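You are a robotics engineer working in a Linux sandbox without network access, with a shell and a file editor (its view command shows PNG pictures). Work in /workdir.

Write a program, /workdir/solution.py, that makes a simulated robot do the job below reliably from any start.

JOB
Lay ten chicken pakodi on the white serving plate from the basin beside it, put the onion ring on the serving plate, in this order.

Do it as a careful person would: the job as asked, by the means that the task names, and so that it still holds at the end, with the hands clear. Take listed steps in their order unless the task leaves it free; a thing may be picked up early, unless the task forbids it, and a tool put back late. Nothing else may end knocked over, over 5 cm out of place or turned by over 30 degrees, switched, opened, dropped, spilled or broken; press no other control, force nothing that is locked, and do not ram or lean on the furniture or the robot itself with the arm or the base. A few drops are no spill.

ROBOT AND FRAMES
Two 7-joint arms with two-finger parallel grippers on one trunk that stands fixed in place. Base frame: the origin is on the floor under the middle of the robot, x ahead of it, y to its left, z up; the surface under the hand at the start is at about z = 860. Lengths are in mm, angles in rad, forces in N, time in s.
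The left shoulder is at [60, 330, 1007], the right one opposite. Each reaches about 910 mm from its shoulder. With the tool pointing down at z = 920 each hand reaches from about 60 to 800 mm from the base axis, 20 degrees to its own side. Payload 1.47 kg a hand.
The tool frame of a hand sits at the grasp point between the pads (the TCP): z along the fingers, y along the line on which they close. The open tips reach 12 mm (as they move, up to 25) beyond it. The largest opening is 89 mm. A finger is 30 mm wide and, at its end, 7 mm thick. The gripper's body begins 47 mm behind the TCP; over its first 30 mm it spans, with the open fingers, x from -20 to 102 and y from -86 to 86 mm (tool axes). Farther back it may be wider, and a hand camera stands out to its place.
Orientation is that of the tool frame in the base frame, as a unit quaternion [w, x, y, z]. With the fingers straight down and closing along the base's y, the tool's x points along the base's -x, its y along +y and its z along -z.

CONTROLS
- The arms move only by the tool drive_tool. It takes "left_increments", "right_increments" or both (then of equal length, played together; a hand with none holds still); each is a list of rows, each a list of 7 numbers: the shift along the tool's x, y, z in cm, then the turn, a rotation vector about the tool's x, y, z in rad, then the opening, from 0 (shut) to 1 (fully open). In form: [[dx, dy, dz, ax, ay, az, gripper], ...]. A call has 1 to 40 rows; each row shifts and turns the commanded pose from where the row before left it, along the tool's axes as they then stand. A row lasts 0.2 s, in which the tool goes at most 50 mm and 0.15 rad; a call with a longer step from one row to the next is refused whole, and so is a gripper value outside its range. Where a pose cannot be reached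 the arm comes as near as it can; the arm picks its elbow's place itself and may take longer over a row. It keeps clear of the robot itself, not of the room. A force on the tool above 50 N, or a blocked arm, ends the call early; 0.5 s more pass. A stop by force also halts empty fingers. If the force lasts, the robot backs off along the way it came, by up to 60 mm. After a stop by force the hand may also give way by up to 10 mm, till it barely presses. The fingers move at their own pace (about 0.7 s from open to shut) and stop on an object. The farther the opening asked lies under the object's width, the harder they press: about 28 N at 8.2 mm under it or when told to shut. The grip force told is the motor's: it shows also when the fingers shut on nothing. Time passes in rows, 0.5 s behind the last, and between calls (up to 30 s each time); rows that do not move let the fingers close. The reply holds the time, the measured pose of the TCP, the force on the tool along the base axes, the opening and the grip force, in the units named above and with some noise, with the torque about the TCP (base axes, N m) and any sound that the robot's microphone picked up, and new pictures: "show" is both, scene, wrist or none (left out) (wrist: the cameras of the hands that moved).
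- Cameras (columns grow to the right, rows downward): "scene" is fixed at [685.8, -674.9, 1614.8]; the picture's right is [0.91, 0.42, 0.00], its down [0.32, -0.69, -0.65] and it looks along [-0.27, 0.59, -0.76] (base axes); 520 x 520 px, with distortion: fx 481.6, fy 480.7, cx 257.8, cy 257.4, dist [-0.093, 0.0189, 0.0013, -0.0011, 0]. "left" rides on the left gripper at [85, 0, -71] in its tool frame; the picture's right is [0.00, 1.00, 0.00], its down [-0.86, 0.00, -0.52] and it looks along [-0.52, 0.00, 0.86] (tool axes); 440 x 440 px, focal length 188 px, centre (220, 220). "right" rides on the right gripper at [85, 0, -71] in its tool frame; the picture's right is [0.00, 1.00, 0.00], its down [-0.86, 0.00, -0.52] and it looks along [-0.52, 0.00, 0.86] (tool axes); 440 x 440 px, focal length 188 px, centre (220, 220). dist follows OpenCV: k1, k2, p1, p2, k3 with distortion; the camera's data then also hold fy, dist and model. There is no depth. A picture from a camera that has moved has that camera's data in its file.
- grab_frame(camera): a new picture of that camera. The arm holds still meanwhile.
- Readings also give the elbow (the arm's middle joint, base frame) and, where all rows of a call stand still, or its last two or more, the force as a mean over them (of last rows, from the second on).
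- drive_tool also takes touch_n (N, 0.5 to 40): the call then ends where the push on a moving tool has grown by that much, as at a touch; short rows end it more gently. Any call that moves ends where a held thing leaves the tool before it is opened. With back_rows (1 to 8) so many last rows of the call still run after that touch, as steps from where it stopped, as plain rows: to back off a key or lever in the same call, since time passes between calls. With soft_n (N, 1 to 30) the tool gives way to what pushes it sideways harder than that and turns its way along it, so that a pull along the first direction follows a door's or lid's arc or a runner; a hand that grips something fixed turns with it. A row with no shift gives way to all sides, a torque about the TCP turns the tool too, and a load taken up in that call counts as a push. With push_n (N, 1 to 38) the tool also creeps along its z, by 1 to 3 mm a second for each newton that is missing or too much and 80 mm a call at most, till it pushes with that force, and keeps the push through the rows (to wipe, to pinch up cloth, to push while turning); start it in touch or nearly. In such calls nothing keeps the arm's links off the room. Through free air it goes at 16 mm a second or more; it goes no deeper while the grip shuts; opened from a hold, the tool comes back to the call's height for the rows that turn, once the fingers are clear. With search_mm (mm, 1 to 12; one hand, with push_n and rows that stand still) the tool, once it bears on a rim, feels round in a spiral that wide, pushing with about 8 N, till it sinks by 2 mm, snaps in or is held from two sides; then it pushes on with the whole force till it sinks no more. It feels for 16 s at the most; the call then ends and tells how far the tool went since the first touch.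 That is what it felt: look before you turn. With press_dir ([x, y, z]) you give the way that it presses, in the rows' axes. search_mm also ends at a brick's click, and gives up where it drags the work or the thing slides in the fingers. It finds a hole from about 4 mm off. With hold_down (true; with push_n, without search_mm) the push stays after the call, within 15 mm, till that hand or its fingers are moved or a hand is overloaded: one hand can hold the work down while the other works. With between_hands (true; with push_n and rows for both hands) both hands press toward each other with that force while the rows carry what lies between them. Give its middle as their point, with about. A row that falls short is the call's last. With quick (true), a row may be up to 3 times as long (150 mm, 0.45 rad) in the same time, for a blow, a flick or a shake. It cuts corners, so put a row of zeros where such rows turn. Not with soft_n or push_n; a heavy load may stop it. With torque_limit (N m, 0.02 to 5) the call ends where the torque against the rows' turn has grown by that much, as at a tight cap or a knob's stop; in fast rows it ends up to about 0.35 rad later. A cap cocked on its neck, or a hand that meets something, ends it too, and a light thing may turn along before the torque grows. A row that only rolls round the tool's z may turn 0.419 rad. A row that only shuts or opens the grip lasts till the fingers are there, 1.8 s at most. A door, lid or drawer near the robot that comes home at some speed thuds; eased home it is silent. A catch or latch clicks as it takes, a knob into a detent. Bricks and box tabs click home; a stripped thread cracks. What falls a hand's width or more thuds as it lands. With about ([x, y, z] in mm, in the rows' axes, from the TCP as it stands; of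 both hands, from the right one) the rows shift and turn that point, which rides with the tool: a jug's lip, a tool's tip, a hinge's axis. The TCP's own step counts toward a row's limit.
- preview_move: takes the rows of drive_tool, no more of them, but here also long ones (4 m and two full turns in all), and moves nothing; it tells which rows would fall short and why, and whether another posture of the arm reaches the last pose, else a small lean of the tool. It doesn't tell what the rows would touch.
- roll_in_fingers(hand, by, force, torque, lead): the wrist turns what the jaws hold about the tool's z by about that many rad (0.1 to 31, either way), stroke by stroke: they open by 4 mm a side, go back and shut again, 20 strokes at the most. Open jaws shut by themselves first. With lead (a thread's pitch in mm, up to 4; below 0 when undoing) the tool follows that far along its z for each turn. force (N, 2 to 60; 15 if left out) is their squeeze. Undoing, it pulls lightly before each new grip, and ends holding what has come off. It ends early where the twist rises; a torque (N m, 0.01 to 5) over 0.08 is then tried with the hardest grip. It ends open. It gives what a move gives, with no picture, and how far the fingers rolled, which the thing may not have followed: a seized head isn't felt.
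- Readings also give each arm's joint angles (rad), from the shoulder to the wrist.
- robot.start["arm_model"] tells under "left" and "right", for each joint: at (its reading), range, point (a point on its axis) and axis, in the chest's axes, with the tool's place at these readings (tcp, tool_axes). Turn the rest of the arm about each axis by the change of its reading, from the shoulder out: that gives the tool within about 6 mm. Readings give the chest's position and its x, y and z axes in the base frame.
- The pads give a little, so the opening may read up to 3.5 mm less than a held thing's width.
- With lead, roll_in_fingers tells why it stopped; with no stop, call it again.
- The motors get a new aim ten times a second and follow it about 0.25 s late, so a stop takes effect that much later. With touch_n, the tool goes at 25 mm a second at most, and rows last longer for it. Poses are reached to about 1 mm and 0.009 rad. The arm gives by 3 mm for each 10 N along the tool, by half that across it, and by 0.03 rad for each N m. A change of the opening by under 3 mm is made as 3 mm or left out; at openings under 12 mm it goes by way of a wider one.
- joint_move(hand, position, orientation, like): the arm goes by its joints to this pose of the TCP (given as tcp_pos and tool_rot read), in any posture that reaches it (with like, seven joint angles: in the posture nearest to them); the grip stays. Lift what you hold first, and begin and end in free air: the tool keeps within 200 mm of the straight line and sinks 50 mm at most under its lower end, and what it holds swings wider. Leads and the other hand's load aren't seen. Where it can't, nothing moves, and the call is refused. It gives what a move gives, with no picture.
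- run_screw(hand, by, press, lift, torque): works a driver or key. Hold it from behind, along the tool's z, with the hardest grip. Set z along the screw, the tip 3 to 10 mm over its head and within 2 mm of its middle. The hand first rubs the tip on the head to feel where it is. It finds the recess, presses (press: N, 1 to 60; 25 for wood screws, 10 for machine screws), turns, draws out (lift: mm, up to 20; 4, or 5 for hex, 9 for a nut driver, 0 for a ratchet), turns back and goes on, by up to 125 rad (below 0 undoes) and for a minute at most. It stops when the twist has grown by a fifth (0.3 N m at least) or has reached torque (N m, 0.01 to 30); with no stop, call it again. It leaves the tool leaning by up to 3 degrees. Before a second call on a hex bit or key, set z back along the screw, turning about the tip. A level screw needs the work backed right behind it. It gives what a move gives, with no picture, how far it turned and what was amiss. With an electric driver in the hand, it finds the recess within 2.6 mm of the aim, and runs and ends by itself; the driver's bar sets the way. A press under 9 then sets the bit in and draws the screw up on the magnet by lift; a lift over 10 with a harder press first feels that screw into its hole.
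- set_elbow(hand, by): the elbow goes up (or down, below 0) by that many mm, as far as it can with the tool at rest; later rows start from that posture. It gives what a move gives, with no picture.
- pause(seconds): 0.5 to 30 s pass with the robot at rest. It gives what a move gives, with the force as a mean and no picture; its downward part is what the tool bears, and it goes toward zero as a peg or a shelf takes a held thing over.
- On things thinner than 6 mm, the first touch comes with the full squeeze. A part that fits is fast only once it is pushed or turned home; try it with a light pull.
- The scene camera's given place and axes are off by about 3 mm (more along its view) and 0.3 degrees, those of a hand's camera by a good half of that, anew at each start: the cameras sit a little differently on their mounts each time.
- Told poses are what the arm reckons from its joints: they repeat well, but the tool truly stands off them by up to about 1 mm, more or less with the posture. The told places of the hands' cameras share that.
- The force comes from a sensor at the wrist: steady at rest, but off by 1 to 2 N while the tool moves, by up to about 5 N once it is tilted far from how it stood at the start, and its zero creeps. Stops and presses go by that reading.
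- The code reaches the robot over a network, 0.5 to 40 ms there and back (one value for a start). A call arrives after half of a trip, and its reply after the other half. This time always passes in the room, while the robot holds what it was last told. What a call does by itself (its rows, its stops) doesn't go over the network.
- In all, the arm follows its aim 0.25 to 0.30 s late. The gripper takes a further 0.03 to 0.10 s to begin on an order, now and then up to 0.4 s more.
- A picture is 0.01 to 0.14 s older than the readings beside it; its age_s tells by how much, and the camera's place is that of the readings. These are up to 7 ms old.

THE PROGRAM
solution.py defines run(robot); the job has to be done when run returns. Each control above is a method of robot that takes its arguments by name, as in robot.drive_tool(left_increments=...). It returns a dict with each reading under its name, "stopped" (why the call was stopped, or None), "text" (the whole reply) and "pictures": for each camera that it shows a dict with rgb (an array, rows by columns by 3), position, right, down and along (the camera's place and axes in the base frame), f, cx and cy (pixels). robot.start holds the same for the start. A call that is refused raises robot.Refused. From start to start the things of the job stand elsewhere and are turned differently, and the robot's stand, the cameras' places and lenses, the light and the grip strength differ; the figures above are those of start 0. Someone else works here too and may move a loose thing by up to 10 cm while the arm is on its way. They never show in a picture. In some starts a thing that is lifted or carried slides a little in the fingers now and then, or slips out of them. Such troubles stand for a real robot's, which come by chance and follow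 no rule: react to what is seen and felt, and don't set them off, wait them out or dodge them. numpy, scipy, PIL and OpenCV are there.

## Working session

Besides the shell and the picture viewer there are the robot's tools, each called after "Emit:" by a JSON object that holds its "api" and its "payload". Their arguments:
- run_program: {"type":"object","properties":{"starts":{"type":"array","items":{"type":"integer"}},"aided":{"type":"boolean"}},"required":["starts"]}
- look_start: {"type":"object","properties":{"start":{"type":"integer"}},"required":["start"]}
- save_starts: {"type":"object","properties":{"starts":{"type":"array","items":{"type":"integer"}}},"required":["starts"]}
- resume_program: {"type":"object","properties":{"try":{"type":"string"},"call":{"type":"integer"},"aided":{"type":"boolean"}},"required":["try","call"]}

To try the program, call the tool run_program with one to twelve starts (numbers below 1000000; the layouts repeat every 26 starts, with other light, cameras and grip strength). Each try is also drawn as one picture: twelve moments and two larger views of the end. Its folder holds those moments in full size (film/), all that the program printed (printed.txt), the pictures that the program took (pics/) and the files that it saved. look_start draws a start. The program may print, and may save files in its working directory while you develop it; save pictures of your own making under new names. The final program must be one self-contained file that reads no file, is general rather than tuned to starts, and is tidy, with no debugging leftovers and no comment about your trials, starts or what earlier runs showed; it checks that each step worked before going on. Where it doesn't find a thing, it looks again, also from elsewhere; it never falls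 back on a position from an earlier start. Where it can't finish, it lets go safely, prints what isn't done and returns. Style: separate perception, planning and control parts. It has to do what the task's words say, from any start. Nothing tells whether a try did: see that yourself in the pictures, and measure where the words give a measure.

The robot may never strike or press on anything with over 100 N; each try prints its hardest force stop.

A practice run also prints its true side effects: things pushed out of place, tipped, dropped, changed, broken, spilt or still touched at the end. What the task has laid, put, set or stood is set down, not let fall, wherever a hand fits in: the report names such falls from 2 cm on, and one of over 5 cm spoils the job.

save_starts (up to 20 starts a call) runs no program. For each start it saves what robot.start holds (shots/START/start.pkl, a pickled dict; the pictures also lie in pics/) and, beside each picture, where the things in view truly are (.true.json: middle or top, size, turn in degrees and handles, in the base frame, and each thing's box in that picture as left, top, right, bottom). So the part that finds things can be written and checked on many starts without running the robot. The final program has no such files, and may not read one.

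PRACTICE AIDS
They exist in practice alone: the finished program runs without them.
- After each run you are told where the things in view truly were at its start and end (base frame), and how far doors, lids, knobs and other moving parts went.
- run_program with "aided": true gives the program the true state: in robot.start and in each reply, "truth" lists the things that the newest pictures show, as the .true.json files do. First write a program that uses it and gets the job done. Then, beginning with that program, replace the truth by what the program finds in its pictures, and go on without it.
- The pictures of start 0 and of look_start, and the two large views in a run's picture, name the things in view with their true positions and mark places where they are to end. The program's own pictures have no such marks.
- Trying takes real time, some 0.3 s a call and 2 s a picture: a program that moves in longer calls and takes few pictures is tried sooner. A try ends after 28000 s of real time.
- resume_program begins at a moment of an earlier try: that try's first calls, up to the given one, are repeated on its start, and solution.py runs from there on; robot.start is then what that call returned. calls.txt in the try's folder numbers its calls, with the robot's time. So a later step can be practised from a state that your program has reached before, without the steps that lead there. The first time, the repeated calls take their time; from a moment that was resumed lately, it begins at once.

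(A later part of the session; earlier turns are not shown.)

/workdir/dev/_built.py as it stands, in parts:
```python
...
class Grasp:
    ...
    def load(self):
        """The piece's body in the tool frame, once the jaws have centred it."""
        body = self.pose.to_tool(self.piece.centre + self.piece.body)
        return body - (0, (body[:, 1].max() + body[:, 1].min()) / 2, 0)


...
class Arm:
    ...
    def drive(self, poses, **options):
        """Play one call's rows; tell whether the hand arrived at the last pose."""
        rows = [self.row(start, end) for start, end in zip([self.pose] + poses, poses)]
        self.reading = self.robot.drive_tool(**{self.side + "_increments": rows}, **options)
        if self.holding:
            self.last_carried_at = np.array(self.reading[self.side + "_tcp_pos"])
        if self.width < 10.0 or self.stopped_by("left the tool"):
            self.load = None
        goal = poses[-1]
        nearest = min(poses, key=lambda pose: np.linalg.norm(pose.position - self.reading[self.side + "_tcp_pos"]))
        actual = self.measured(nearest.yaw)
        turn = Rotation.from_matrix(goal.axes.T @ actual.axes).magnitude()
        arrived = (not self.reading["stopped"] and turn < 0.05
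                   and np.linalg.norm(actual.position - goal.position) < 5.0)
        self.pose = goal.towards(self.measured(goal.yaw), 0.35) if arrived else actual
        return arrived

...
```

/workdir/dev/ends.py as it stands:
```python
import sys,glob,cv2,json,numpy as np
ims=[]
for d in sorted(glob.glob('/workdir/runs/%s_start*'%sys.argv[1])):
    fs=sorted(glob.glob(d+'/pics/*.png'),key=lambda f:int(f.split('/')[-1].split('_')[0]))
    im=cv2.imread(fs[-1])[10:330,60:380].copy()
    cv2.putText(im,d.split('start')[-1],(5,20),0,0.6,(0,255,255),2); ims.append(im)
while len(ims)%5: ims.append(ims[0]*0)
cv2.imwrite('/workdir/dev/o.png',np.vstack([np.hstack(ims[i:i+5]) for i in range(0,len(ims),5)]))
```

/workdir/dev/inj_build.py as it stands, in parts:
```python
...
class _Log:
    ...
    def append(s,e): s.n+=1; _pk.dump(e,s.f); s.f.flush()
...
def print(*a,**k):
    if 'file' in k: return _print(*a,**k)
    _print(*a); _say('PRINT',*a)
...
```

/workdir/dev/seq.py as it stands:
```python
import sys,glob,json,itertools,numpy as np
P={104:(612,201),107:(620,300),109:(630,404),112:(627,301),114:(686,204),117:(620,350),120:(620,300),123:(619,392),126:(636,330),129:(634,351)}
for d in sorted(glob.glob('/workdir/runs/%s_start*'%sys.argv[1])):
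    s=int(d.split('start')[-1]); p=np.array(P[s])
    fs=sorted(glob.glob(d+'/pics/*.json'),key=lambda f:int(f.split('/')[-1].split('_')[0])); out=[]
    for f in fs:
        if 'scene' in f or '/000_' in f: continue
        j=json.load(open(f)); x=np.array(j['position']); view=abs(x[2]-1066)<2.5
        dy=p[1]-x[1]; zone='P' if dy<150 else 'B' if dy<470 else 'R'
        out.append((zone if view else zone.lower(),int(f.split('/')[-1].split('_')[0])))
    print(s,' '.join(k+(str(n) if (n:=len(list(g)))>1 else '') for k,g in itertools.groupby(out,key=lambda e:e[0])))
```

View /workdir/dev/o.png

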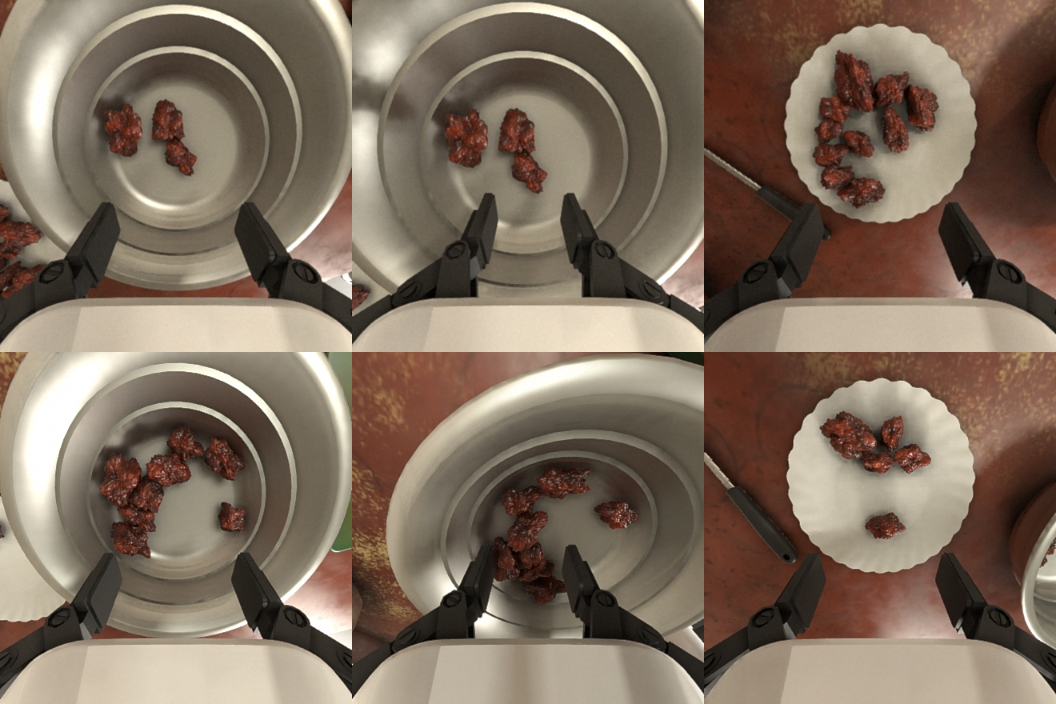

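Emit:
{"api": "run_program", "payload": {"starts": [5201,5202,5206,5207,5211,5214,5217,5220,5221,5224]}}

```text
start 5201: the program ran to its end; ended at 914 s after 600 calls; force stops 0; side effects: none; picture: runs/021_start5201/film.png
truly, at the start (base frame, mm): serving plate middle [670.0, 200.0, 871.0], turned -90.0 degrees; chicken pakodi middle [698.0, -115.0, 877.0], turned 43.0 degrees; chicken pakodi middle [641.0, -34.0, 875.0], turned -157.0 degrees; chicken pakodi middle [590.0, -106.0, 875.0], turned -50.0 degrees; chicken pakodi middle [673.0, -60.0, 876.0], turned 155.0 degrees; chicken pakodi middle [592.0, -40.0, 876.0], turned -117.0 degrees; chicken pakodi middle [643.0, -116.0, 873.0], turned -9.0 degrees; chicken pakodi middle [629.0, -8.0, 885.0], turned -156.0 degrees; chicken pakodi middle [601.0, -140.0, 879.0], turned 1.0 degrees; chicken pakodi middle [676.0, -94.0, 883.0], turned 55.0 degrees; chicken pakodi middle [617.0, -99.0, 875.0], turned 61.0 degrees; chicken pakodi middle [669.0, -149.0, 880.0], turned 21.0 degrees; chicken pakodi middle [695.0, -35.0, 883.0], turned 135.0 degrees; onion ring middle [514.0, -416.0, 887.0], turned -87.0 degrees; onion slice middle [562.0, -311.0, 882.0], turned -131.0 degrees; pakodi basin middle [642.0, -79.0, 904.0], turned -88.0 degrees
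truly, at the end (base frame, mm): serving plate middle [670.0, 198.0, 871.0], turned -89.0 degrees; chicken pakodi middle [716.0, 169.0, 878.0], turned 22.0 degrees; chicken pakodi middle [696.0, 140.0, 878.0], turned 120.0 degrees; chicken pakodi middle [730.0, 240.0, 882.0], turned 16.0 degrees; chicken pakodi middle [660.0, 273.0, 889.0], turned 34.0 degrees; chicken pakodi middle [733.0, 201.0, 880.0], turned 156.0 degrees; chicken pakodi middle [684.0, 210.0, 874.0], turned -50.0 degrees; chicken pakodi middle [627.0, -9.0, 880.0], turned -156.0 degrees; chicken pakodi middle [688.0, 258.0, 881.0], turned 31.0 degrees; chicken pakodi middle [652.0, 238.0, 878.0], turned 137.0 degrees; chicken pakodi middle [699.0, 231.0, 877.0], turned 133.0 degrees; chicken pakodi middle [623.0, 218.0, 879.0], turned 17.0 degrees; chicken pakodi middle [697.0, -36.0, 882.0], turned 130.0 degrees; onion ring middle [651.0, 159.0, 872.0], turned -40.0 degrees; onion slice middle [562.0, -311.0, 882.0], turned -131.0 degrees; onion slice middle [586.0, -342.0, 882.0], turned -91.0 degrees
truly, parts that move: middle table drawer slides from 0 (shut) to 330 (open) mm: 0 at the start, 0 to 0 on the way, 0 at the end; left table drawer slides from 0 (shut) to 330 (open) mm: 0 at the start, 0 to 0 on the way, 0 at the end

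start 5202: the program ran to its end; ended at 805 s after 555 calls; force stops 0; side effects: none; picture: runs/021_start5202/film.png
truly, at the start (base frame, mm): serving plate middle [620.0, 300.0, 871.0], turned -90.0 degrees; chicken pakodi middle [694.0, -11.0, 877.0], turned 44.0 degrees; chicken pakodi middle [635.0, 68.0, 875.0], turned -155.0 degrees; chicken pakodi middle [585.0, -5.0, 875.0], turned -48.0 degrees; chicken pakodi middle [667.0, 43.0, 876.0], turned 157.0 degrees; chicken pakodi middle [585.0, 61.0, 876.0], turned -116.0 degrees; chicken pakodi middle [639.0, -13.0, 873.0], turned -7.0 degrees; chicken pakodi middle [621.0, 95.0, 885.0], turned -155.0 degrees; chicken pakodi middle [597.0, -38.0, 879.0], turned 2.0 degrees; chicken pakodi middle [671.0, 9.0, 883.0], turned 57.0 degrees; chicken pakodi middle [612.0, 3.0, 875.0], turned 63.0 degrees; chicken pakodi middle [665.0, -45.0, 880.0], turned 22.0 degrees; chicken pakodi middle [688.0, 69.0, 883.0], turned 136.0 degrees; onion ring middle [445.0, -315.0, 887.0], turned -94.0 degrees; onion slice middle [506.0, -217.0, 882.0], turned -138.0 degrees; onion slice middle [526.0, -251.0, 882.0], turned -99.0 degrees
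truly, at the end (base frame, mm): serving plate middle [623.0, 299.0, 871.0], turned -89.0 degrees; chicken pakodi middle [632.0, 265.0, 878.0], turned -18.0 degrees; chicken pakodi middle [594.0, 234.0, 881.0], turned -148.0 degrees; chicken pakodi middle [692.0, 284.0, 881.0], turned -46.0 degrees; chicken pakodi middle [682.0, 27.0, 876.0], turned 168.0 degrees; chicken pakodi middle [687.0, 336.0, 883.0], turned -83.0 degrees; chicken pakodi middle [662.0, 278.0, 878.0], turned -3.0 degrees; chicken pakodi middle [640.0, 367.0, 886.0], turned 158.0 degrees; chicken pakodi middle [679.0, 252.0, 884.0], turned -141.0 degrees; chicken pakodi middle [633.0, 332.0, 881.0], turned 176.0 degrees; chicken pakodi middle [663.0, 306.0, 876.0], turned 97.0 degrees; chicken pakodi middle [644.0, 235.0, 884.0], turned 3.0 degrees; chicken pakodi middle [686.0, 69.0, 882.0], turned 138.0 degrees; onion ring middle [595.0, 306.0, 872.0], turned 19.0 degrees; onion slice middle [521.0, -300.0, 882.0], turned -6.0 degrees; small chopping board middle [523.0, -336.0, 870.0], turned -96.0 degrees
truly, parts that move: middle table drawer slides from 0 (shut) to 330 (open) mm: 0 at the start, 0 to 0 on the way, 0 at the end

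start 5206: the program ran to its end; ended at 750 s after 492 calls; force stops 0; side effects: none; picture: runs/021_start5206/film.png
truly, at the start (base frame, mm): serving plate middle [670.0, 400.0, 871.0], turned -90.0 degrees; chicken pakodi middle [680.0, 82.0, 877.0], turned 41.0 degrees; chicken pakodi middle [625.0, 164.0, 875.0], turned -158.0 degrees; chicken pakodi middle [572.0, 94.0, 875.0], turned -51.0 degrees; chicken pakodi middle [656.0, 138.0, 876.0], turned 154.0 degrees; chicken pakodi middle [575.0, 160.0, 876.0], turned -119.0 degrees; chicken pakodi middle [625.0, 83.0, 873.0], turned -10.0 degrees; chicken pakodi middle [613.0, 191.0, 885.0], turned -158.0 degrees; chicken pakodi middle [582.0, 60.0, 879.0], turned -1.0 degrees; chicken pakodi middle [658.0, 103.0, 883.0], turned 54.0 degrees; chicken pakodi middle [599.0, 101.0, 875.0], turned 59.0 degrees; chicken pakodi middle [650.0, 49.0, 880.0], turned 19.0 degrees; chicken pakodi middle [679.0, 162.0, 883.0], turned 133.0 degrees; onion ring middle [602.0, -245.0, 887.0], turned -83.0 degrees; onion slice middle [642.0, -136.0, 882.0], turned -126.0 degrees; pakodi basin middle [624.0, 119.0, 904.0], turned -90.0 degrees
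truly, at the end (base frame, mm): serving plate middle [671.0, 399.0, 871.0], turned -89.0 degrees; chicken pakodi middle [687.0, 69.0, 877.0], turned 49.0 degrees; chicken pakodi middle [683.0, 455.0, 878.0], turned -41.0 degrees; chicken pakodi middle [743.0, 395.0, 881.0], turned -21.0 degrees; chicken pakodi middle [688.0, 353.0, 877.0], turned -68.0 degrees; chicken pakodi middle [729.0, 444.0, 883.0], turned -76.0 degrees; chicken pakodi middle [717.0, 374.0, 873.0], turned 28.0 degrees; chicken pakodi middle [645.0, 345.0, 884.0], turned 154.0 degrees; chicken pakodi middle [733.0, 354.0, 887.0], turned -122.0 degrees; chicken pakodi middle [682.0, 422.0, 878.0], turned -172.0 degrees; chicken pakodi middle [714.0, 406.0, 876.0], turned 95.0 degrees; chicken pakodi middle [650.0, 45.0, 877.0], turned 18.0 degrees; chicken pakodi middle [636.0, 432.0, 881.0], turned -158.0 degrees; onion ring middle [628.0, 389.0, 872.0], turned 5.0 degrees
truly, parts that move: middle table drawer slides from 0 (shut) to 330 (open) mm: 0 at the start, 0 to 0 on the way, 0 at the end

start 5207: the program ran to its end; ended at 722 s after 486 calls; force stops 0; side effects: none; picture: runs/021_start5207/film.png
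truly, at the start (base frame, mm): serving plate middle [593.0, 252.0, 871.0], turned -85.0 degrees; chicken pakodi middle [637.0, -68.0, 877.0], turned 41.0 degrees; chicken pakodi middle [583.0, 14.0, 875.0], turned -158.0 degrees; chicken pakodi middle [529.0, -56.0, 875.0], turned -51.0 degrees; chicken pakodi middle [613.0, -12.0, 876.0], turned 154.0 degrees; chicken pakodi middle [533.0, 10.0, 876.0], turned -119.0 degrees; chicken pakodi middle [583.0, -67.0, 873.0], turned -10.0 degrees; chicken pakodi middle [571.0, 41.0, 885.0], turned -158.0 degrees; chicken pakodi middle [539.0, -90.0, 879.0], turned -1.0 degrees; chicken pakodi middle [616.0, -46.0, 883.0], turned 54.0 degrees; chicken pakodi middle [556.0, -49.0, 875.0], turned 60.0 degrees; chicken pakodi middle [607.0, -101.0, 880.0], turned 19.0 degrees; chicken pakodi middle [636.0, 12.0, 883.0], turned 133.0 degrees; onion ring middle [429.0, -391.0, 887.0], turned -98.0 degrees; pakodi basin middle [582.0, -31.0, 904.0], turned -90.0 degrees; onion slice middle [496.0, -296.0, 882.0], turned -142.0 degrees
truly, at the end (base frame, mm): serving plate middle [595.0, 248.0, 871.0], turned -85.0 degrees; chicken pakodi middle [626.0, 222.0, 878.0], turned 62.0 degrees; chicken pakodi middle [665.0, 245.0, 880.0], turned -145.0 degrees; chicken pakodi middle [660.0, 277.0, 882.0], turned -16.0 degrees; chicken pakodi middle [569.0, 298.0, 877.0], turned -61.0 degrees; chicken pakodi middle [613.0, 316.0, 882.0], turned -174.0 degrees; chicken pakodi middle [518.0, 239.0, 880.0], turned 126.0 degrees; chicken pakodi middle [627.0, 183.0, 887.0], turned 66.0 degrees; chicken pakodi middle [538.0, -85.0, 878.0], turned -11.0 degrees; chicken pakodi middle [609.0, 257.0, 879.0], turned -172.0 degrees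; chicken pakodi middle [637.0, 294.0, 878.0], turned 42.0 degrees; chicken pakodi middle [606.0, -95.0, 879.0], turned 23.0 degrees; chicken pakodi middle [537.0, 282.0, 887.0], turned 86.0 degrees; onion ring middle [578.0, 219.0, 872.0], turned -25.0 degrees; onion slice middle [506.0, -381.0, 882.0], turned -9.0 degrees; onion slice middle [496.0, -296.0, 882.0], turned -142.0 degrees
truly, parts that move: middle table drawer slides from 0 (shut) to 330 (open) mm: 0 at the start, 0 to 0 on the way, 0 at the end; left table drawer slides from 0 (shut) to 330 (open) mm: 0 at the start, 0 to 0 on the way, 0 at the end

start 5211: the program ran to its end; ended at 767 s after 510 calls; force stops 0; side effects: none; picture: runs/021_start5211/film.png
truly, at the start (base frame, mm): serving plate middle [620.0, 250.0, 871.0], turned -90.0 degrees; chicken pakodi middle [711.0, -57.0, 877.0], turned 41.0 degrees; chicken pakodi middle [656.0, 26.0, 875.0], turned -158.0 degrees; chicken pakodi middle [603.0, -45.0, 875.0], turned -51.0 degrees; chicken pakodi middle [687.0, -1.0, 876.0], turned 154.0 degrees; chicken pakodi middle [606.0, 21.0, 876.0], turned -119.0 degrees; chicken pakodi middle [656.0, -56.0, 873.0], turned -10.0 degrees; chicken pakodi middle [644.0, 53.0, 885.0], turned -158.0 degrees; chicken pakodi middle [613.0, -79.0, 879.0], turned -1.0 degrees; chicken pakodi middle [690.0, -35.0, 883.0], turned 54.0 degrees; chicken pakodi middle [630.0, -38.0, 875.0], turned 59.0 degrees; chicken pakodi middle [681.0, -90.0, 880.0], turned 19.0 degrees; chicken pakodi middle [710.0, 23.0, 883.0], turned 133.0 degrees; onion ring middle [502.0, -348.0, 887.0], turned -100.0 degrees; onion slice middle [571.0, -255.0, 882.0], turned -143.0 degrees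; onion slice middle [588.0, -291.0, 882.0], turned -104.0 degrees
truly, at the end (base frame, mm): serving plate middle [619.0, 245.0, 871.0], turned -90.0 degrees; chicken pakodi middle [714.0, -60.0, 877.0], turned 51.0 degrees; chicken pakodi middle [583.0, 315.0, 883.0], turned 179.0 degrees; chicken pakodi middle [680.0, 283.0, 881.0], turned -39.0 degrees; chicken pakodi middle [561.0, 280.0, 880.0], turned -80.0 degrees; chicken pakodi middle [650.0, 256.0, 877.0], turned 74.0 degrees; chicken pakodi middle [601.0, 274.0, 874.0], turned 22.0 degrees; chicken pakodi middle [648.0, 212.0, 883.0], turned 138.0 degrees; chicken pakodi middle [624.0, 304.0, 879.0], turned -94.0 degrees; chicken pakodi middle [691.0, 245.0, 888.0], turned 152.0 degrees; chicken pakodi middle [649.0, 300.0, 877.0], turned 81.0 degrees; chicken pakodi middle [677.0, -90.0, 877.0], turned 18.0 degrees; chicken pakodi middle [628.0, 170.0, 889.0], turned -148.0 degrees; onion ring middle [598.0, 227.0, 872.0], turned -49.0 degrees; back burner knob middle [277.0, 695.0, 912.0], turned to 0.0 degrees (shut 0.0, open 150.0); onion slice middle [579.0, -340.0, 882.0], turned -11.0 degrees
truly, parts that move: left table drawer slides from 0 (shut) to 330 (open) mm: 0 at the start, 0 to 0 on the way, 0 at the end; middle table drawer slides from 0 (shut) to 330 (open) mm: 0 at the start, 0 to 0 on the way, 0 at the end; back burner knob turns from 0 (shut) to 150 (open) degrees: 0 at the start, 0 to 0 on the way, 0 at the end

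start 5214: the program ran to its end; ended at 698 s after 475 calls; force stops 0; side effects: none; picture: runs/021_start5214/film.png
truly, at the start (base frame, mm): serving plate middle [620.0, 350.0, 871.0], turned -90.0 degrees; chicken pakodi middle [705.0, 42.0, 877.0], turned 41.0 degrees; chicken pakodi middle [651.0, 125.0, 875.0], turned -159.0 degrees; chicken pakodi middle [597.0, 55.0, 875.0], turned -52.0 degrees; chicken pakodi middle [681.0, 98.0, 876.0], turned 154.0 degrees; chicken pakodi middle [601.0, 121.0, 876.0], turned -119.0 degrees; chicken pakodi middle [651.0, 43.0, 873.0], turned -11.0 degrees; chicken pakodi middle [639.0, 152.0, 885.0], turned -158.0 degrees; chicken pakodi middle [607.0, 21.0, 879.0], turned -1.0 degrees; chicken pakodi middle [684.0, 64.0, 883.0], turned 53.0 degrees; chicken pakodi middle [624.0, 61.0, 875.0], turned 59.0 degrees; chicken pakodi middle [675.0, 10.0, 880.0], turned 19.0 degrees; chicken pakodi middle [705.0, 122.0, 883.0], turned 133.0 degrees; onion ring middle [456.0, -272.0, 887.0], turned -106.0 degrees; onion slice middle [536.0, -188.0, 882.0], turned -150.0 degrees; onion slice middle [549.0, -226.0, 882.0], turned -110.0 degrees
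truly, at the end (base frame, mm): serving plate middle [617.0, 353.0, 871.0], turned -90.0 degrees; chicken pakodi middle [642.0, 294.0, 881.0], turned 132.0 degrees; chicken pakodi middle [599.0, 297.0, 877.0], turned -147.0 degrees; chicken pakodi middle [652.0, 382.0, 877.0], turned 140.0 degrees; chicken pakodi middle [684.0, 81.0, 876.0], turned 161.0 degrees; chicken pakodi middle [636.0, 348.0, 877.0], turned -157.0 degrees; chicken pakodi middle [671.0, 311.0, 878.0], turned 50.0 degrees; chicken pakodi middle [589.0, 397.0, 882.0], turned -71.0 degrees; chicken pakodi middle [693.0, 343.0, 886.0], turned -81.0 degrees; chicken pakodi middle [680.0, 392.0, 889.0], turned -163.0 degrees; chicken pakodi middle [670.0, 344.0, 877.0], turned 83.0 degrees; chicken pakodi middle [629.0, 409.0, 879.0], turned -9.0 degrees; chicken pakodi middle [713.0, 107.0, 882.0], turned 143.0 degrees; onion ring middle [569.0, 353.0, 874.0], turned -17.0 degrees; lemon middle [557.0, -441.0, 908.0]; small chopping board middle [529.0, -309.0, 870.0], turned -108.0 degrees
truly, parts that move: middle table drawer slides from 0 (shut) to 330 (open) mm: 0 at the start, 0 to 0 on the way, 0 at the end

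start 5217: the program ran to its end; ended at 789 s after 523 calls; force stops 0; side effects: none; picture: runs/021_start5217/film.png
truly, at the start (base frame, mm): serving plate middle [661.0, 293.0, 871.0], turned -87.0 degrees; chicken pakodi middle [657.0, -32.0, 877.0], turned 39.0 degrees; chicken pakodi middle [606.0, 53.0, 875.0], turned -161.0 degrees; chicken pakodi middle [550.0, -15.0, 875.0], turned -54.0 degrees; chicken pakodi middle [636.0, 25.0, 876.0], turned 151.0 degrees; chicken pakodi middle [556.0, 51.0, 876.0], turned -121.0 degrees; chicken pakodi middle [603.0, -28.0, 873.0], turned -13.0 degrees; chicken pakodi middle [595.0, 81.0, 885.0], turned -160.0 degrees; chicken pakodi middle [558.0, -49.0, 879.0], turned -3.0 degrees; chicken pakodi middle [637.0, -9.0, 883.0], turned 51.0 degrees; chicken pakodi middle [577.0, -9.0, 875.0], turned 57.0 degrees; chicken pakodi middle [626.0, -63.0, 880.0], turned 17.0 degrees; chicken pakodi middle [660.0, 49.0, 883.0], turned 131.0 degrees; onion ring middle [519.0, -336.0, 887.0], turned -85.0 degrees; onion slice middle [563.0, -228.0, 882.0], turned -128.0 degrees; pakodi basin middle [603.0, 8.0, 904.0], turned -92.0 degrees
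truly, at the end (base frame, mm): serving plate middle [663.0, 290.0, 871.0], turned -85.0 degrees; chicken pakodi middle [677.0, 236.0, 878.0], turned 32.0 degrees; chicken pakodi middle [645.0, 239.0, 876.0], turned -118.0 degrees; chicken pakodi middle [734.0, 286.0, 881.0], turned -7.0 degrees; chicken pakodi middle [694.0, 362.0, 884.0], turned -34.0 degrees; chicken pakodi middle [716.0, 248.0, 881.0], turned 93.0 degrees; chicken pakodi middle [680.0, 289.0, 874.0], turned -24.0 degrees; chicken pakodi middle [577.0, 84.0, 880.0], turned -169.0 degrees; chicken pakodi middle [726.0, 320.0, 883.0], turned -18.0 degrees; chicken pakodi middle [673.0, 339.0, 879.0], turned 151.0 degrees; chicken pakodi middle [707.0, 295.0, 876.0], turned 84.0 degrees; chicken pakodi middle [615.0, -53.0, 877.0], turned 20.0 degrees; chicken pakodi middle [627.0, 354.0, 890.0], turned -158.0 degrees; onion ring middle [626.0, 278.0, 872.0], turned -82.0 degrees; onion slice middle [592.0, -308.0, 882.0], turned 4.0 degrees; onion slice middle [563.0, -228.0, 882.0], turned -128.0 degrees
truly, parts that move: middle table drawer slides from 0 (shut) to 330 (open) mm: 0 at the start, 0 to 0 on the way, 0 at the end

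start 5220: the program ran to its end; ended at 595 s after 406 calls; force stops 0; side effects: none; picture: runs/021_start5220/film.png
truly, at the start (base frame, mm): serving plate middle [689.0, 406.0, 871.0], turned -85.0 degrees; chicken pakodi middle [742.0, 82.0, 877.0], turned 44.0 degrees; chicken pakodi middle [685.0, 162.0, 875.0], turned -156.0 degrees; chicken pakodi middle [634.0, 90.0, 875.0], turned -49.0 degrees; chicken pakodi middle [716.0, 137.0, 876.0], turned 156.0 degrees; chicken pakodi middle [635.0, 156.0, 876.0], turned -116.0 degrees; chicken pakodi middle [688.0, 81.0, 873.0], turned -8.0 degrees; chicken pakodi middle [672.0, 189.0, 885.0], turned -156.0 degrees; chicken pakodi middle [645.0, 56.0, 879.0], turned 1.0 degrees; chicken pakodi middle [720.0, 103.0, 883.0], turned 56.0 degrees; chicken pakodi middle [661.0, 98.0, 875.0], turned 62.0 degrees; chicken pakodi middle [714.0, 48.0, 880.0], turned 22.0 degrees; chicken pakodi middle [738.0, 162.0, 883.0], turned 135.0 degrees; onion ring middle [539.0, -241.0, 887.0], turned -101.0 degrees; onion slice middle [612.0, -151.0, 882.0], turned -145.0 degrees; onion slice middle [628.0, -187.0, 882.0], turned -105.0 degrees
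truly, at the end (base frame, mm): serving plate middle [692.0, 407.0, 871.0], turned -86.0 degrees; chicken pakodi middle [745.0, 77.0, 877.0], turned 61.0 degrees; chicken pakodi middle [748.0, 371.0, 879.0], turned 109.0 degrees; chicken pakodi middle [758.0, 404.0, 879.0], turned 6.0 degrees; chicken pakodi middle [708.0, 477.0, 883.0], turned -171.0 degrees; chicken pakodi middle [753.0, 446.0, 883.0], turned -95.0 degrees; chicken pakodi middle [709.0, 356.0, 879.0], turned 46.0 degrees; chicken pakodi middle [657.0, 463.0, 886.0], turned 175.0 degrees; chicken pakodi middle [702.0, 396.0, 878.0], turned -33.0 degrees; chicken pakodi middle [708.0, 434.0, 879.0], turned 135.0 degrees; chicken pakodi middle [729.0, 408.0, 876.0], turned 73.0 degrees; chicken pakodi middle [704.0, 51.0, 879.0], turned -3.0 degrees; chicken pakodi middle [672.0, 345.0, 886.0], turned 174.0 degrees; onion ring middle [657.0, 407.0, 872.0], turned -87.0 degrees; lemon middle [654.0, -401.0, 908.0]; small chopping board middle [615.0, -272.0, 870.0], turned -103.0 degrees
truly, parts that move: middle table drawer slides from 0 (shut) to 330 (open) mm: 0 at the start, 0 to 0 on the way, 0 at the end

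start 5221: the program ran to its end; ended at 672 s after 464 calls; force stops 0; side effects: none; picture: runs/021_start5221/film.png
truly, at the start (base frame, mm): serving plate middle [620.0, 400.0, 871.0], turned -90.0 degrees; chicken pakodi middle [696.0, 83.0, 877.0], turned 43.0 degrees; chicken pakodi middle [640.0, 165.0, 875.0], turned -157.0 degrees; chicken pakodi middle [588.0, 93.0, 875.0], turned -50.0 degrees; chicken pakodi middle [671.0, 139.0, 876.0], turned 155.0 degrees; chicken pakodi middle [590.0, 159.0, 876.0], turned -117.0 degrees; chicken pakodi middle [641.0, 83.0, 873.0], turned -9.0 degrees; chicken pakodi middle [627.0, 191.0, 885.0], turned -157.0 degrees; chicken pakodi middle [599.0, 59.0, 879.0], turned 0.0 degrees; chicken pakodi middle [674.0, 105.0, 883.0], turned 55.0 degrees; chicken pakodi middle [615.0, 101.0, 875.0], turned 61.0 degrees; chicken pakodi middle [667.0, 50.0, 880.0], turned 21.0 degrees; chicken pakodi middle [693.0, 164.0, 883.0], turned 134.0 degrees; onion ring middle [499.0, -231.0, 887.0], turned -95.0 degrees; onion slice middle [561.0, -133.0, 882.0], turned -139.0 degrees; onion slice middle [581.0, -168.0, 882.0], turned -99.0 degrees
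truly, at the end (base frame, mm): serving plate middle [619.0, 402.0, 871.0], turned -90.0 degrees; chicken pakodi middle [703.0, 82.0, 877.0], turned 43.0 degrees; chicken pakodi middle [635.0, 467.0, 879.0], turned -128.0 degrees; chicken pakodi middle [683.0, 385.0, 880.0], turned -33.0 degrees; chicken pakodi middle [640.0, 394.0, 877.0], turned 158.0 degrees; chicken pakodi middle [672.0, 449.0, 881.0], turned -58.0 degrees; chicken pakodi middle [595.0, 442.0, 873.0], turned 21.0 degrees; chicken pakodi middle [591.0, 358.0, 882.0], turned 134.0 degrees; chicken pakodi middle [662.0, 360.0, 879.0], turned -105.0 degrees; chicken pakodi middle [632.0, 342.0, 880.0], turned 123.0 degrees; chicken pakodi middle [663.0, 412.0, 877.0], turned 89.0 degrees; chicken pakodi middle [667.0, 55.0, 877.0], turned 20.0 degrees; chicken pakodi middle [578.0, 461.0, 889.0], turned 20.0 degrees; onion ring middle [577.0, 409.0, 872.0], turned 48.0 degrees; lemon middle [630.0, -378.0, 908.0]; small chopping board middle [578.0, -253.0, 870.0], turned -97.0 degrees
truly, parts that move: middle table drawer slides from 0 (shut) to 330 (open) mm: 0 at the start, 0 to 0 on the way, 0 at the end

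start 5224: the program ran to its end; ended at 766 s after 507 calls; force stops 0; side effects: none; picture: runs/021_start5224/film.png
truly, at the start (base frame, mm): serving plate middle [670.0, 400.0, 871.0], turned -90.0 degrees; chicken pakodi middle [733.0, 62.0, 877.0], turned 37.0 degrees; chicken pakodi middle [685.0, 149.0, 875.0], turned -163.0 degrees; chicken pakodi middle [626.0, 83.0, 875.0], turned -56.0 degrees; chicken pakodi middle [714.0, 120.0, 876.0], turned 149.0 degrees; chicken pakodi middle [635.0, 148.0, 876.0], turned -123.0 degrees; chicken pakodi middle [679.0, 67.0, 873.0], turned -15.0 degrees; chicken pakodi middle [676.0, 176.0, 885.0], turned -163.0 degrees; chicken pakodi middle [634.0, 48.0, 879.0], turned -6.0 degrees; chicken pakodi middle [714.0, 85.0, 883.0], turned 49.0 degrees; chicken pakodi middle [654.0, 87.0, 875.0], turned 55.0 degrees; chicken pakodi middle [701.0, 32.0, 880.0], turned 15.0 degrees; chicken pakodi middle [739.0, 142.0, 883.0], turned 128.0 degrees; onion ring middle [556.0, -251.0, 887.0], turned -81.0 degrees; onion slice middle [593.0, -142.0, 882.0], turned -125.0 degrees; onion slice middle [621.0, -171.0, 882.0], turned -86.0 degrees
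truly, at the end (base frame, mm): serving plate middle [669.0, 402.0, 871.0], turned -92.0 degrees; chicken pakodi middle [675.0, 376.0, 878.0], turned 30.0 degrees; chicken pakodi middle [660.0, 480.0, 883.0], turned 150.0 degrees; chicken pakodi middle [736.0, 389.0, 880.0], turned -38.0 degrees; chicken pakodi middle [646.0, 344.0, 879.0], turned 134.0 degrees; chicken pakodi middle [722.0, 431.0, 879.0], turned -69.0 degrees; chicken pakodi middle [722.0, 362.0, 877.0], turned 36.0 degrees; chicken pakodi middle [679.0, 174.0, 880.0], turned -174.0 degrees; chicken pakodi middle [695.0, 456.0, 880.0], turned 68.0 degrees; chicken pakodi middle [660.0, 430.0, 879.0], turned 171.0 degrees; chicken pakodi middle [703.0, 399.0, 876.0], turned 106.0 degrees; chicken pakodi middle [686.0, 339.0, 882.0], turned 35.0 degrees; chicken pakodi middle [738.0, 143.0, 882.0], turned 127.0 degrees; onion ring middle [625.0, 402.0, 872.0], turned 52.0 degrees
truly, parts that move: middle table drawer slides from 0 (shut) to 330 (open) mm: 0 at the start, 0 to 0 on the way, 0 at the end; left table drawer slides from 0 (shut) to 330 (open) mm: 0 at the start, 0 to 0 on the way, 0 at the end
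```

```bash
cd /workdir && python dev/ends.py 021; sed -i 's/^P={104/P={5201:(670,200),5202:(620,300),5206:(670,400),5207:(593,252),5211:(620,250),5214:(620,350),5217:(661,293),5220:(689,406),5221:(620,400),5224:(670,400),104/' dev/seq.py; python dev/seq.py 021 | sed 's/B4 b/b/g; s/p P3/+/g'; cat runs/021_*/printed.txt | head -5; cmp solution.py runs/021_start5201/solution.py && cmp solution.py runs/020_start104/solution.py && echo same file
```

```text
5201 b3 P3 b B3 b b b + b + b b b b + b b + b b + b b b + b b b b b + b b + b b b b + b b + b3 R5 r p4 P4 p
5202 b3 P3 b b b + b + b b + b b + b P18 b b b + b b + b b b + b b + b b b + b + B4 R5 r p P8
5206 b3 P3 b b + b + b b + b b + b b + b b + b b + + b b b + b b + b B3 b b + B4 R4 r R p P8
5207 b3 P3 b b b + b + b b + b + B24 b b + b + b b + b + b b + b b + b3 R5 r p2 P7
5211 b3 P3 b b b + b b + b b + b + b b b + b + b b b b b b + b + b + b b + b3 R5 r p4 P4 p
5214 b3 P3 b b b + b + b + b b + b b + b + b b b b b + b + b b b + b + B4 R5 r p P8
5217 b3 P3 b b b + b + b b + b b b + b b + b + b b b + B9 b B9 b b + b + b b + B4 r2 R2 r2 p P8
5220 b3 P3 b b + b + b b + b + b b + b + b + b + b b + b b + B4 R5 r p P8
5221 b3 P3 b b b + b b + b b + b p2 P2 b b + b + b b + b + b b + b b + + B4 R5 r p P8
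5224 b3 P3 b b b + b + b b + b b + b + b b + b b b b + b b + b B9 b b + b + B4 R4 r2 p P8
same file
```

View /workdir/dev/o.png

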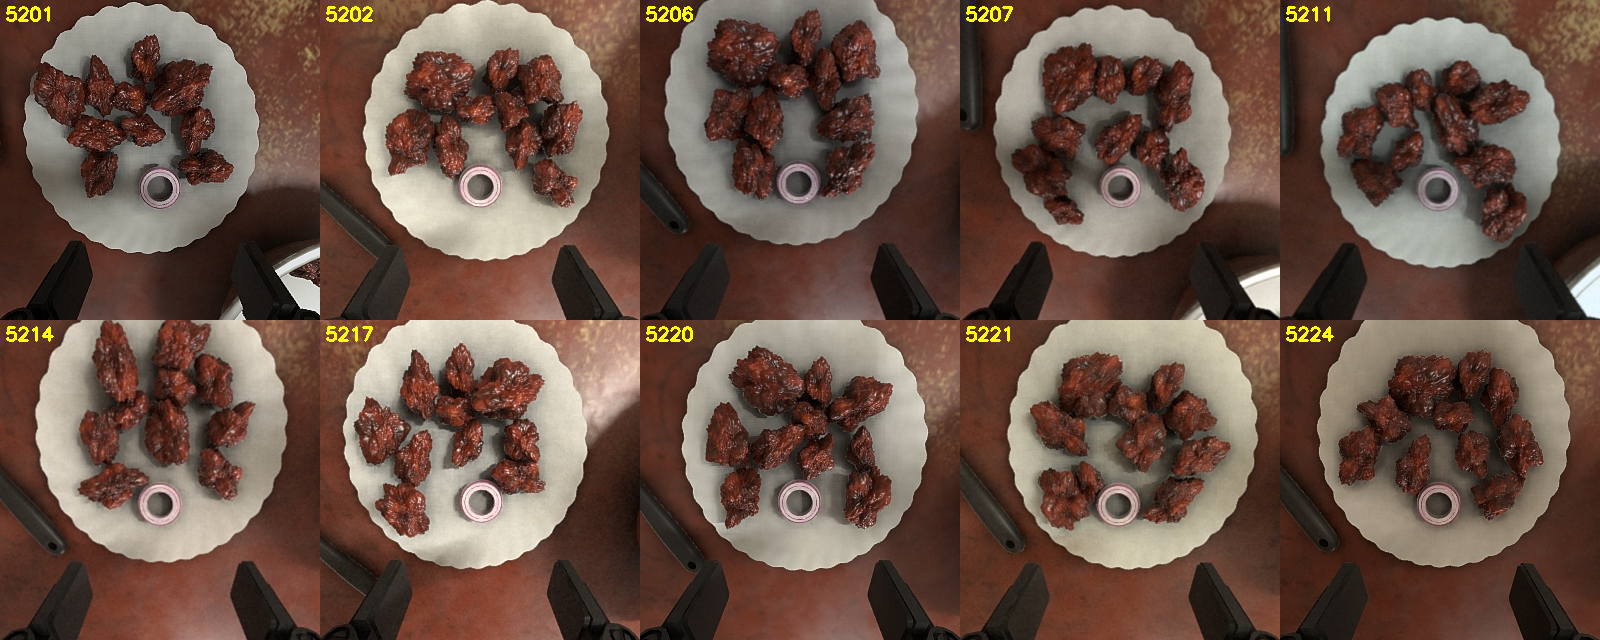

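```bash
cd /workdir && cat > dev/seq3.py <<'E'
import sys,glob,json,numpy as np,cv2,itertools
ims=[]
for s in (5207,5217,5224):
    d='/workdir/runs/021_start%d'%s
    fs=sorted(glob.glob(d+'/pics/*left.json'),key=lambda f:int(f.split('/')[-1].split('_')[0]))[1:]
    X=[np.array(json.load(open(f))['position']) for f in fs]
    calls=[l.split() for l in open(d+'/calls.txt')]
    grabs=[c for c in calls if c[-1]=='grab_frame'][3:]
    i=0
    for k,g in itertools.groupby(range(len(fs)),key=lambda i:(abs(X[i][2]-1066)<2.5,X[i][1]>170)):
        g=list(g)
        if k[0] and len(g)>8:
            print(s,len(g),[X[i].round().astype(int).tolist() for i in g[::4]],[fs[i].split('/')[-1][:3] for i in g[::4]])
            print('  ',''.join(c[-1][0] for c in calls[int(grabs[g[0]][0])-1:int(grabs[g[-1]][0])]), grabs[g[0]][1], grabs[g[-1]][1])
            ims+= [cv2.imread(fs[i][:-4]+'png')[20:340,60:380] for i in (g[0],g[-1]+1)]
cv2.imwrite('/workdir/dev/o.png',np.vstack([np.hstack(ims[0::2]),np.hstack(ims[1::2])]))
E
python dev/seq3.py
```

```text
5207 24 [[583, -30, 1065], [582, -29, 1066], [583, -28, 1066], [580, -30, 1066], [580, -30, 1067], [581, -29, 1066]] ['195', '204', '216', '226', '237', '248']
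   gdgdgdgddgdgdgdgsddgdgdgdgsddgdgdgdgsddgdgdgdgsddgdgdgdg 258.1 326.9
5217 9 [[598, 20, 1066], [656, 54, 1066], [633, 0, 1067]] ['361', '370', '383']
   gdgdgdgdgddddddgdgdgdg 494.9 521.7
5217 9 [[597, 19, 1066], [601, 38, 1065], [631, -3, 1066]] ['393', '401', '415']
   gdgdgdgdgddddddgdgdgdg 543.1 573.8
5224 9 [[683, 104, 1066], [702, 130, 1067], [722, 91, 1066]] ['423', '431', '445']
   gdgdgdgdgddddddgdgdgdg 592.2 620.2
```

View /workdir/dev/o.png

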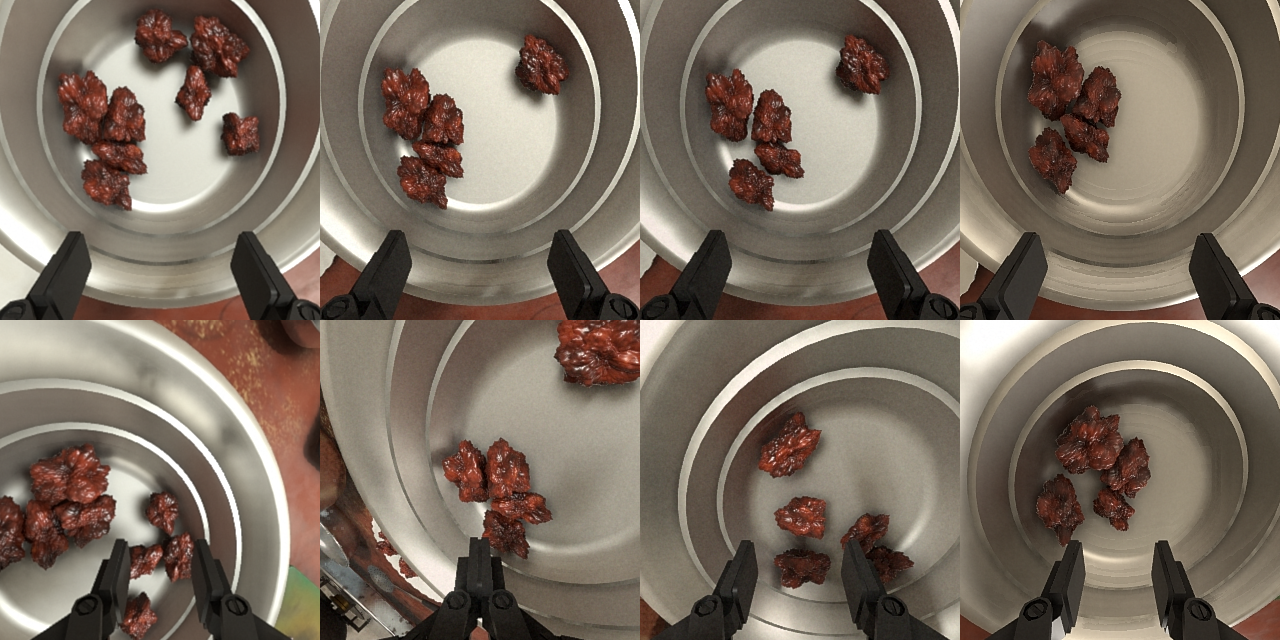

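```bash
cd /workdir && awk '$2>=256 && $2<=300' runs/021_start5207/calls.txt | tr '\n' ';' | sed 's/drive_tool/d/g; s/grab_frame/g/g'; cat > solution.py <<'E'
def run(robot):
    s=robot.start
    print(s['text'][:900])
    print(s.get('arm_model',{}).get('left',{}).get('range'))
E
```

```text
166 258.0 s d;167 258.1 s g;168 258.9 s d;169 259.0 s g;170 260.8 s d;171 260.9 s g;172 261.8 s d;173 261.9 s g;174 266.0 s d;175 267.7 s d;176 267.7 s g;177 269.4 s d;178 269.4 s g;179 270.4 s d;180 270.4 s g;181 272.2 s d;182 272.2 s g;183 274.4 s set_elbow;184 282.2 s d;185 284.2 s d;186 284.2 s g;187 285.2 s d;188 285.3 s g;189 287.0 s d;190 287.1 s g;191 288.1 s d;192 288.1 s g;193 290.1 s set_elbow;194 294.2 s d;195 296.7 s d;196 296.8 s g;197 298.5 s d;198 298.6 s g;199 299.7 s d;200 299.7 s g;
```

Emit:
{"api": "resume_program", "payload": {"try": "021_start5207", "call": 174}}

```text
start 5207: the program ran to its end; ended at 266 s after 0 calls; force stops 0; side effects: none; picture: runs/022_start5207/film.png
truly, at the start (base frame, mm): serving plate middle [593.0, 252.0, 871.0], turned -85.0 degrees; chicken pakodi middle [637.0, -68.0, 877.0], turned 41.0 degrees; chicken pakodi middle [583.0, 14.0, 875.0], turned -158.0 degrees; chicken pakodi middle [529.0, -56.0, 875.0], turned -51.0 degrees; chicken pakodi middle [613.0, -12.0, 876.0], turned 154.0 degrees; chicken pakodi middle [533.0, 10.0, 876.0], turned -119.0 degrees; chicken pakodi middle [583.0, -67.0, 873.0], turned -10.0 degrees; chicken pakodi middle [571.0, 41.0, 885.0], turned -158.0 degrees; chicken pakodi middle [539.0, -90.0, 879.0], turned -1.0 degrees; chicken pakodi middle [616.0, -46.0, 883.0], turned 54.0 degrees; chicken pakodi middle [556.0, -49.0, 875.0], turned 60.0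 degrees; chicken pakodi middle [607.0, -101.0, 880.0], turned 19.0 degrees; chicken pakodi middle [636.0, 12.0, 883.0], turned 133.0 degrees; onion ring middle [429.0, -391.0, 887.0], turned -98.0 degrees; pakodi basin middle [582.0, -31.0, 904.0], turned -90.0 degrees; onion slice middle [496.0, -296.0, 882.0], turned -142.0 degrees
truly, at the end (base frame, mm): serving plate middle [593.0, 248.0, 871.0], turned -85.0 degrees; chicken pakodi middle [640.0, -69.0, 877.0], turned 40.0 degrees; chicken pakodi middle [583.0, 15.0, 875.0], turned -156.0 degrees; chicken pakodi middle [660.0, 277.0, 882.0], turned -16.0 degrees; chicken pakodi middle [613.0, -11.0, 876.0], turned 153.0 degrees; chicken pakodi middle [610.0, 315.0, 881.0], turned -174.0 degrees; chicken pakodi middle [589.0, -70.0, 873.0], turned -13.0 degrees; chicken pakodi middle [570.0, 42.0, 883.0], turned -161.0 degrees; chicken pakodi middle [539.0, -89.0, 879.0], turned -1.0 degrees; chicken pakodi middle [607.0, 257.0, 879.0], turned -172.0 degrees; chicken pakodi middle [635.0, 294.0, 878.0], turned 45.0 degrees; chicken pakodi middle [607.0, -100.0, 879.0], turned 21.0 degrees; chicken pakodi middle [636.0, 14.0, 884.0], turned 131.0 degrees; onion ring middle [429.0, -391.0, 887.0], turned -98.0 degrees; pakodi basin middle [582.0, -30.0, 904.0], turned -89.0 degrees; onion slice middle [496.0, -296.0, 882.0], turned -142.0 degrees
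truly, parts that move: middle table drawer slides from 0 (shut) to 330 (open) mm: 0 at the start, 0 to 0 on the way, 0 at the end; left table drawer slides from 0 (shut) to 330 (open) mm: 0 at the start, 0 to 0 on the way, 0 at the end
clock: 266.0
left_tcp_pos: [578.1, -48.6, 1005.4]
left_tool_rot: [0.012, 0.935, -0.352, 0.043]
left_force: [-0.5, 0.0, -0.2]
left_wrist_torque: [-0.01, -0.07, 0.0]
left_width: 34.9
left_gripper_force: 0.1
left_joint angles: [3.06, -1.068, -1.583, 1.159, -1.143, 1.677, 0.391]
left_elbow: [320.0, 299.0, 1148.0]
left hand out of reach, approached as far as the arm can: row 4 (row 4: joint 1 at its end (1 is at the shoulder); short by 21.0 mm and 0.087 rad)
right_tcp_pos: [289.7, -380.1, 1149.9]
right_tool_rot: [-0.002, 1.0, 0.001, 0.0]
right_force: [0.1, -0.4, 0.2]
right_wrist_torque: [0.05, 0.03, 0.0]
right_width: 88.8
right_gripper_force: 0.1
right_joint angles: [0.077, -0.771, -0.152, 2.136, -0.105, 1.77, -0.056]
right_elbow: [-105.9, -351.0, 1253.0]
left joints allow a turn about the tool's z of: [3.316, -2.618]
chest position: [-0.2, -0.1, 1007.0]
chest axes: [[1.0, 0.0, 0.0], [0.0, 1.
[[-3.05433, 3.05433], [-2.02458, 2.05949], [-3.05433, 3.05433], [-0.05236, 3.15905], [-3.05433, 3.05433], [-1.65806, 3.10669], [-3.05433, 3.05433]]
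```

```bash
cd /workdir && cp dev/final_020.py solution.py && cat > dev/t45.py <<'E'
import sys,glob,pickle; import numpy as np
for d in sorted(glob.glob('/workdir/runs/01[5-9]*/log.pkl')):
    f=open(d,'rb'); J=[]; E=[]; el=[]; short=0
    try:
        while True:
            n,k,r=pickle.load(f)
            if 'left_joint angles' in r:
                J.append(r['left_joint angles']); E.append(r['left_elbow'][2])
                if n=='set_elbow' and k['hand']=='left': el.append('%.1f>%.1f'%(J[-2][0],J[-1][0]))
                short+='at its end' in r['text']
    except Exception: pass
    J=np.array(J); print(d.split('/')[3][4:].replace('start',''),'j1 %.1f..%.1f'%(J[:,0].min(),J[:,0].max()),'elb',int(min(E)),short,' '.join(el))
E
python dev/t45.py
```

```text
Traceback (most recent call last):
  File "/workdir/dev/t45.py", line 12, in <module>
    J=np.array(J); print(d.split('/')[3][4:].replace('start',''),'j1 %.1f..%.1f'%(J[:,0].min(),J[:,0].max()),'elb',int(min(E)),short,' '.join(el))
                                                                                  ~^^^^^
IndexError: too many indices for array: array is 1-dimensional, but 2 were indexed
```

```bash
cd /workdir && python - <<'E'
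import pickle
f=open('runs/019_start52/log.pkl','rb')
for i in range(3): n,k,r=pickle.load(f); print(n,[x for x in r if 'left' in x])
E
sed -i "s/    J=np.array(J); print/    if not J: continue\n    J=np.array(J); print/; s/'left_joint angles'/KEY/g; s/^for d in/KEY='left_joint angles'\nfor d in/" dev/t45.py; python dev/t45.py
```

```text
start ['left_tcp_pos', 'left_tool_rot', 'left_force', 'left_wrist_torque', 'left_width', 'left_gripper_force', 'left_joint angles', 'left_elbow']
drive_tool ['left_tcp_pos', 'left_tool_rot', 'left_force', 'left_wrist_torque', 'left_width', 'left_gripper_force', 'left_joint angles', 'left_elbow']
grab_frame []
26 j1 0.0..1.2 elb 1125 0 
28 j1 0.6..2.1 elb 1128 0 
30 j1 -0.3..1.4 elb 1172 0 
32 j1 0.5..3.0 elb 1088 0 
33 j1 0.7..2.1 elb 1145 0 
34 j1 0.7..2.1 elb 1105 0 
35 j1 0.7..2.3 elb 1078 0 
37 j1 0.6..2.4 elb 1132 0 
38 j1 0.3..1.9 elb 1125 0 
39 j1 0.5..1.7 elb 1134 0 1.4>1.1
40 j1 0.6..2.1 elb 1127 0 
41 j1 0.6..1.9 elb 1133 0 
43 j1 0.6..2.1 elb 1103 0 
44 j1 0.5..2.3 elb 1106 0 
45 j1 -0.0..2.1 elb 1165 0 
46 j1 0.1..2.0 elb 1117 0 
47 j1 0.5..1.9 elb 1113 0 
49 j1 0.7..2.4 elb 1105 0 
46 j1 -0.5..1.5 elb 1143 0 1.2>0.7
48 j1 0.2..1.4 elb 1146 0 
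50 j1 0.2..1.4 elb 1149 0 
51 j1 0.5..2.2 elb 1130 0 
52 j1 0.7..2.5 elb 1126 0 
53 j1 0.2..1.2 elb 1127 0 
```

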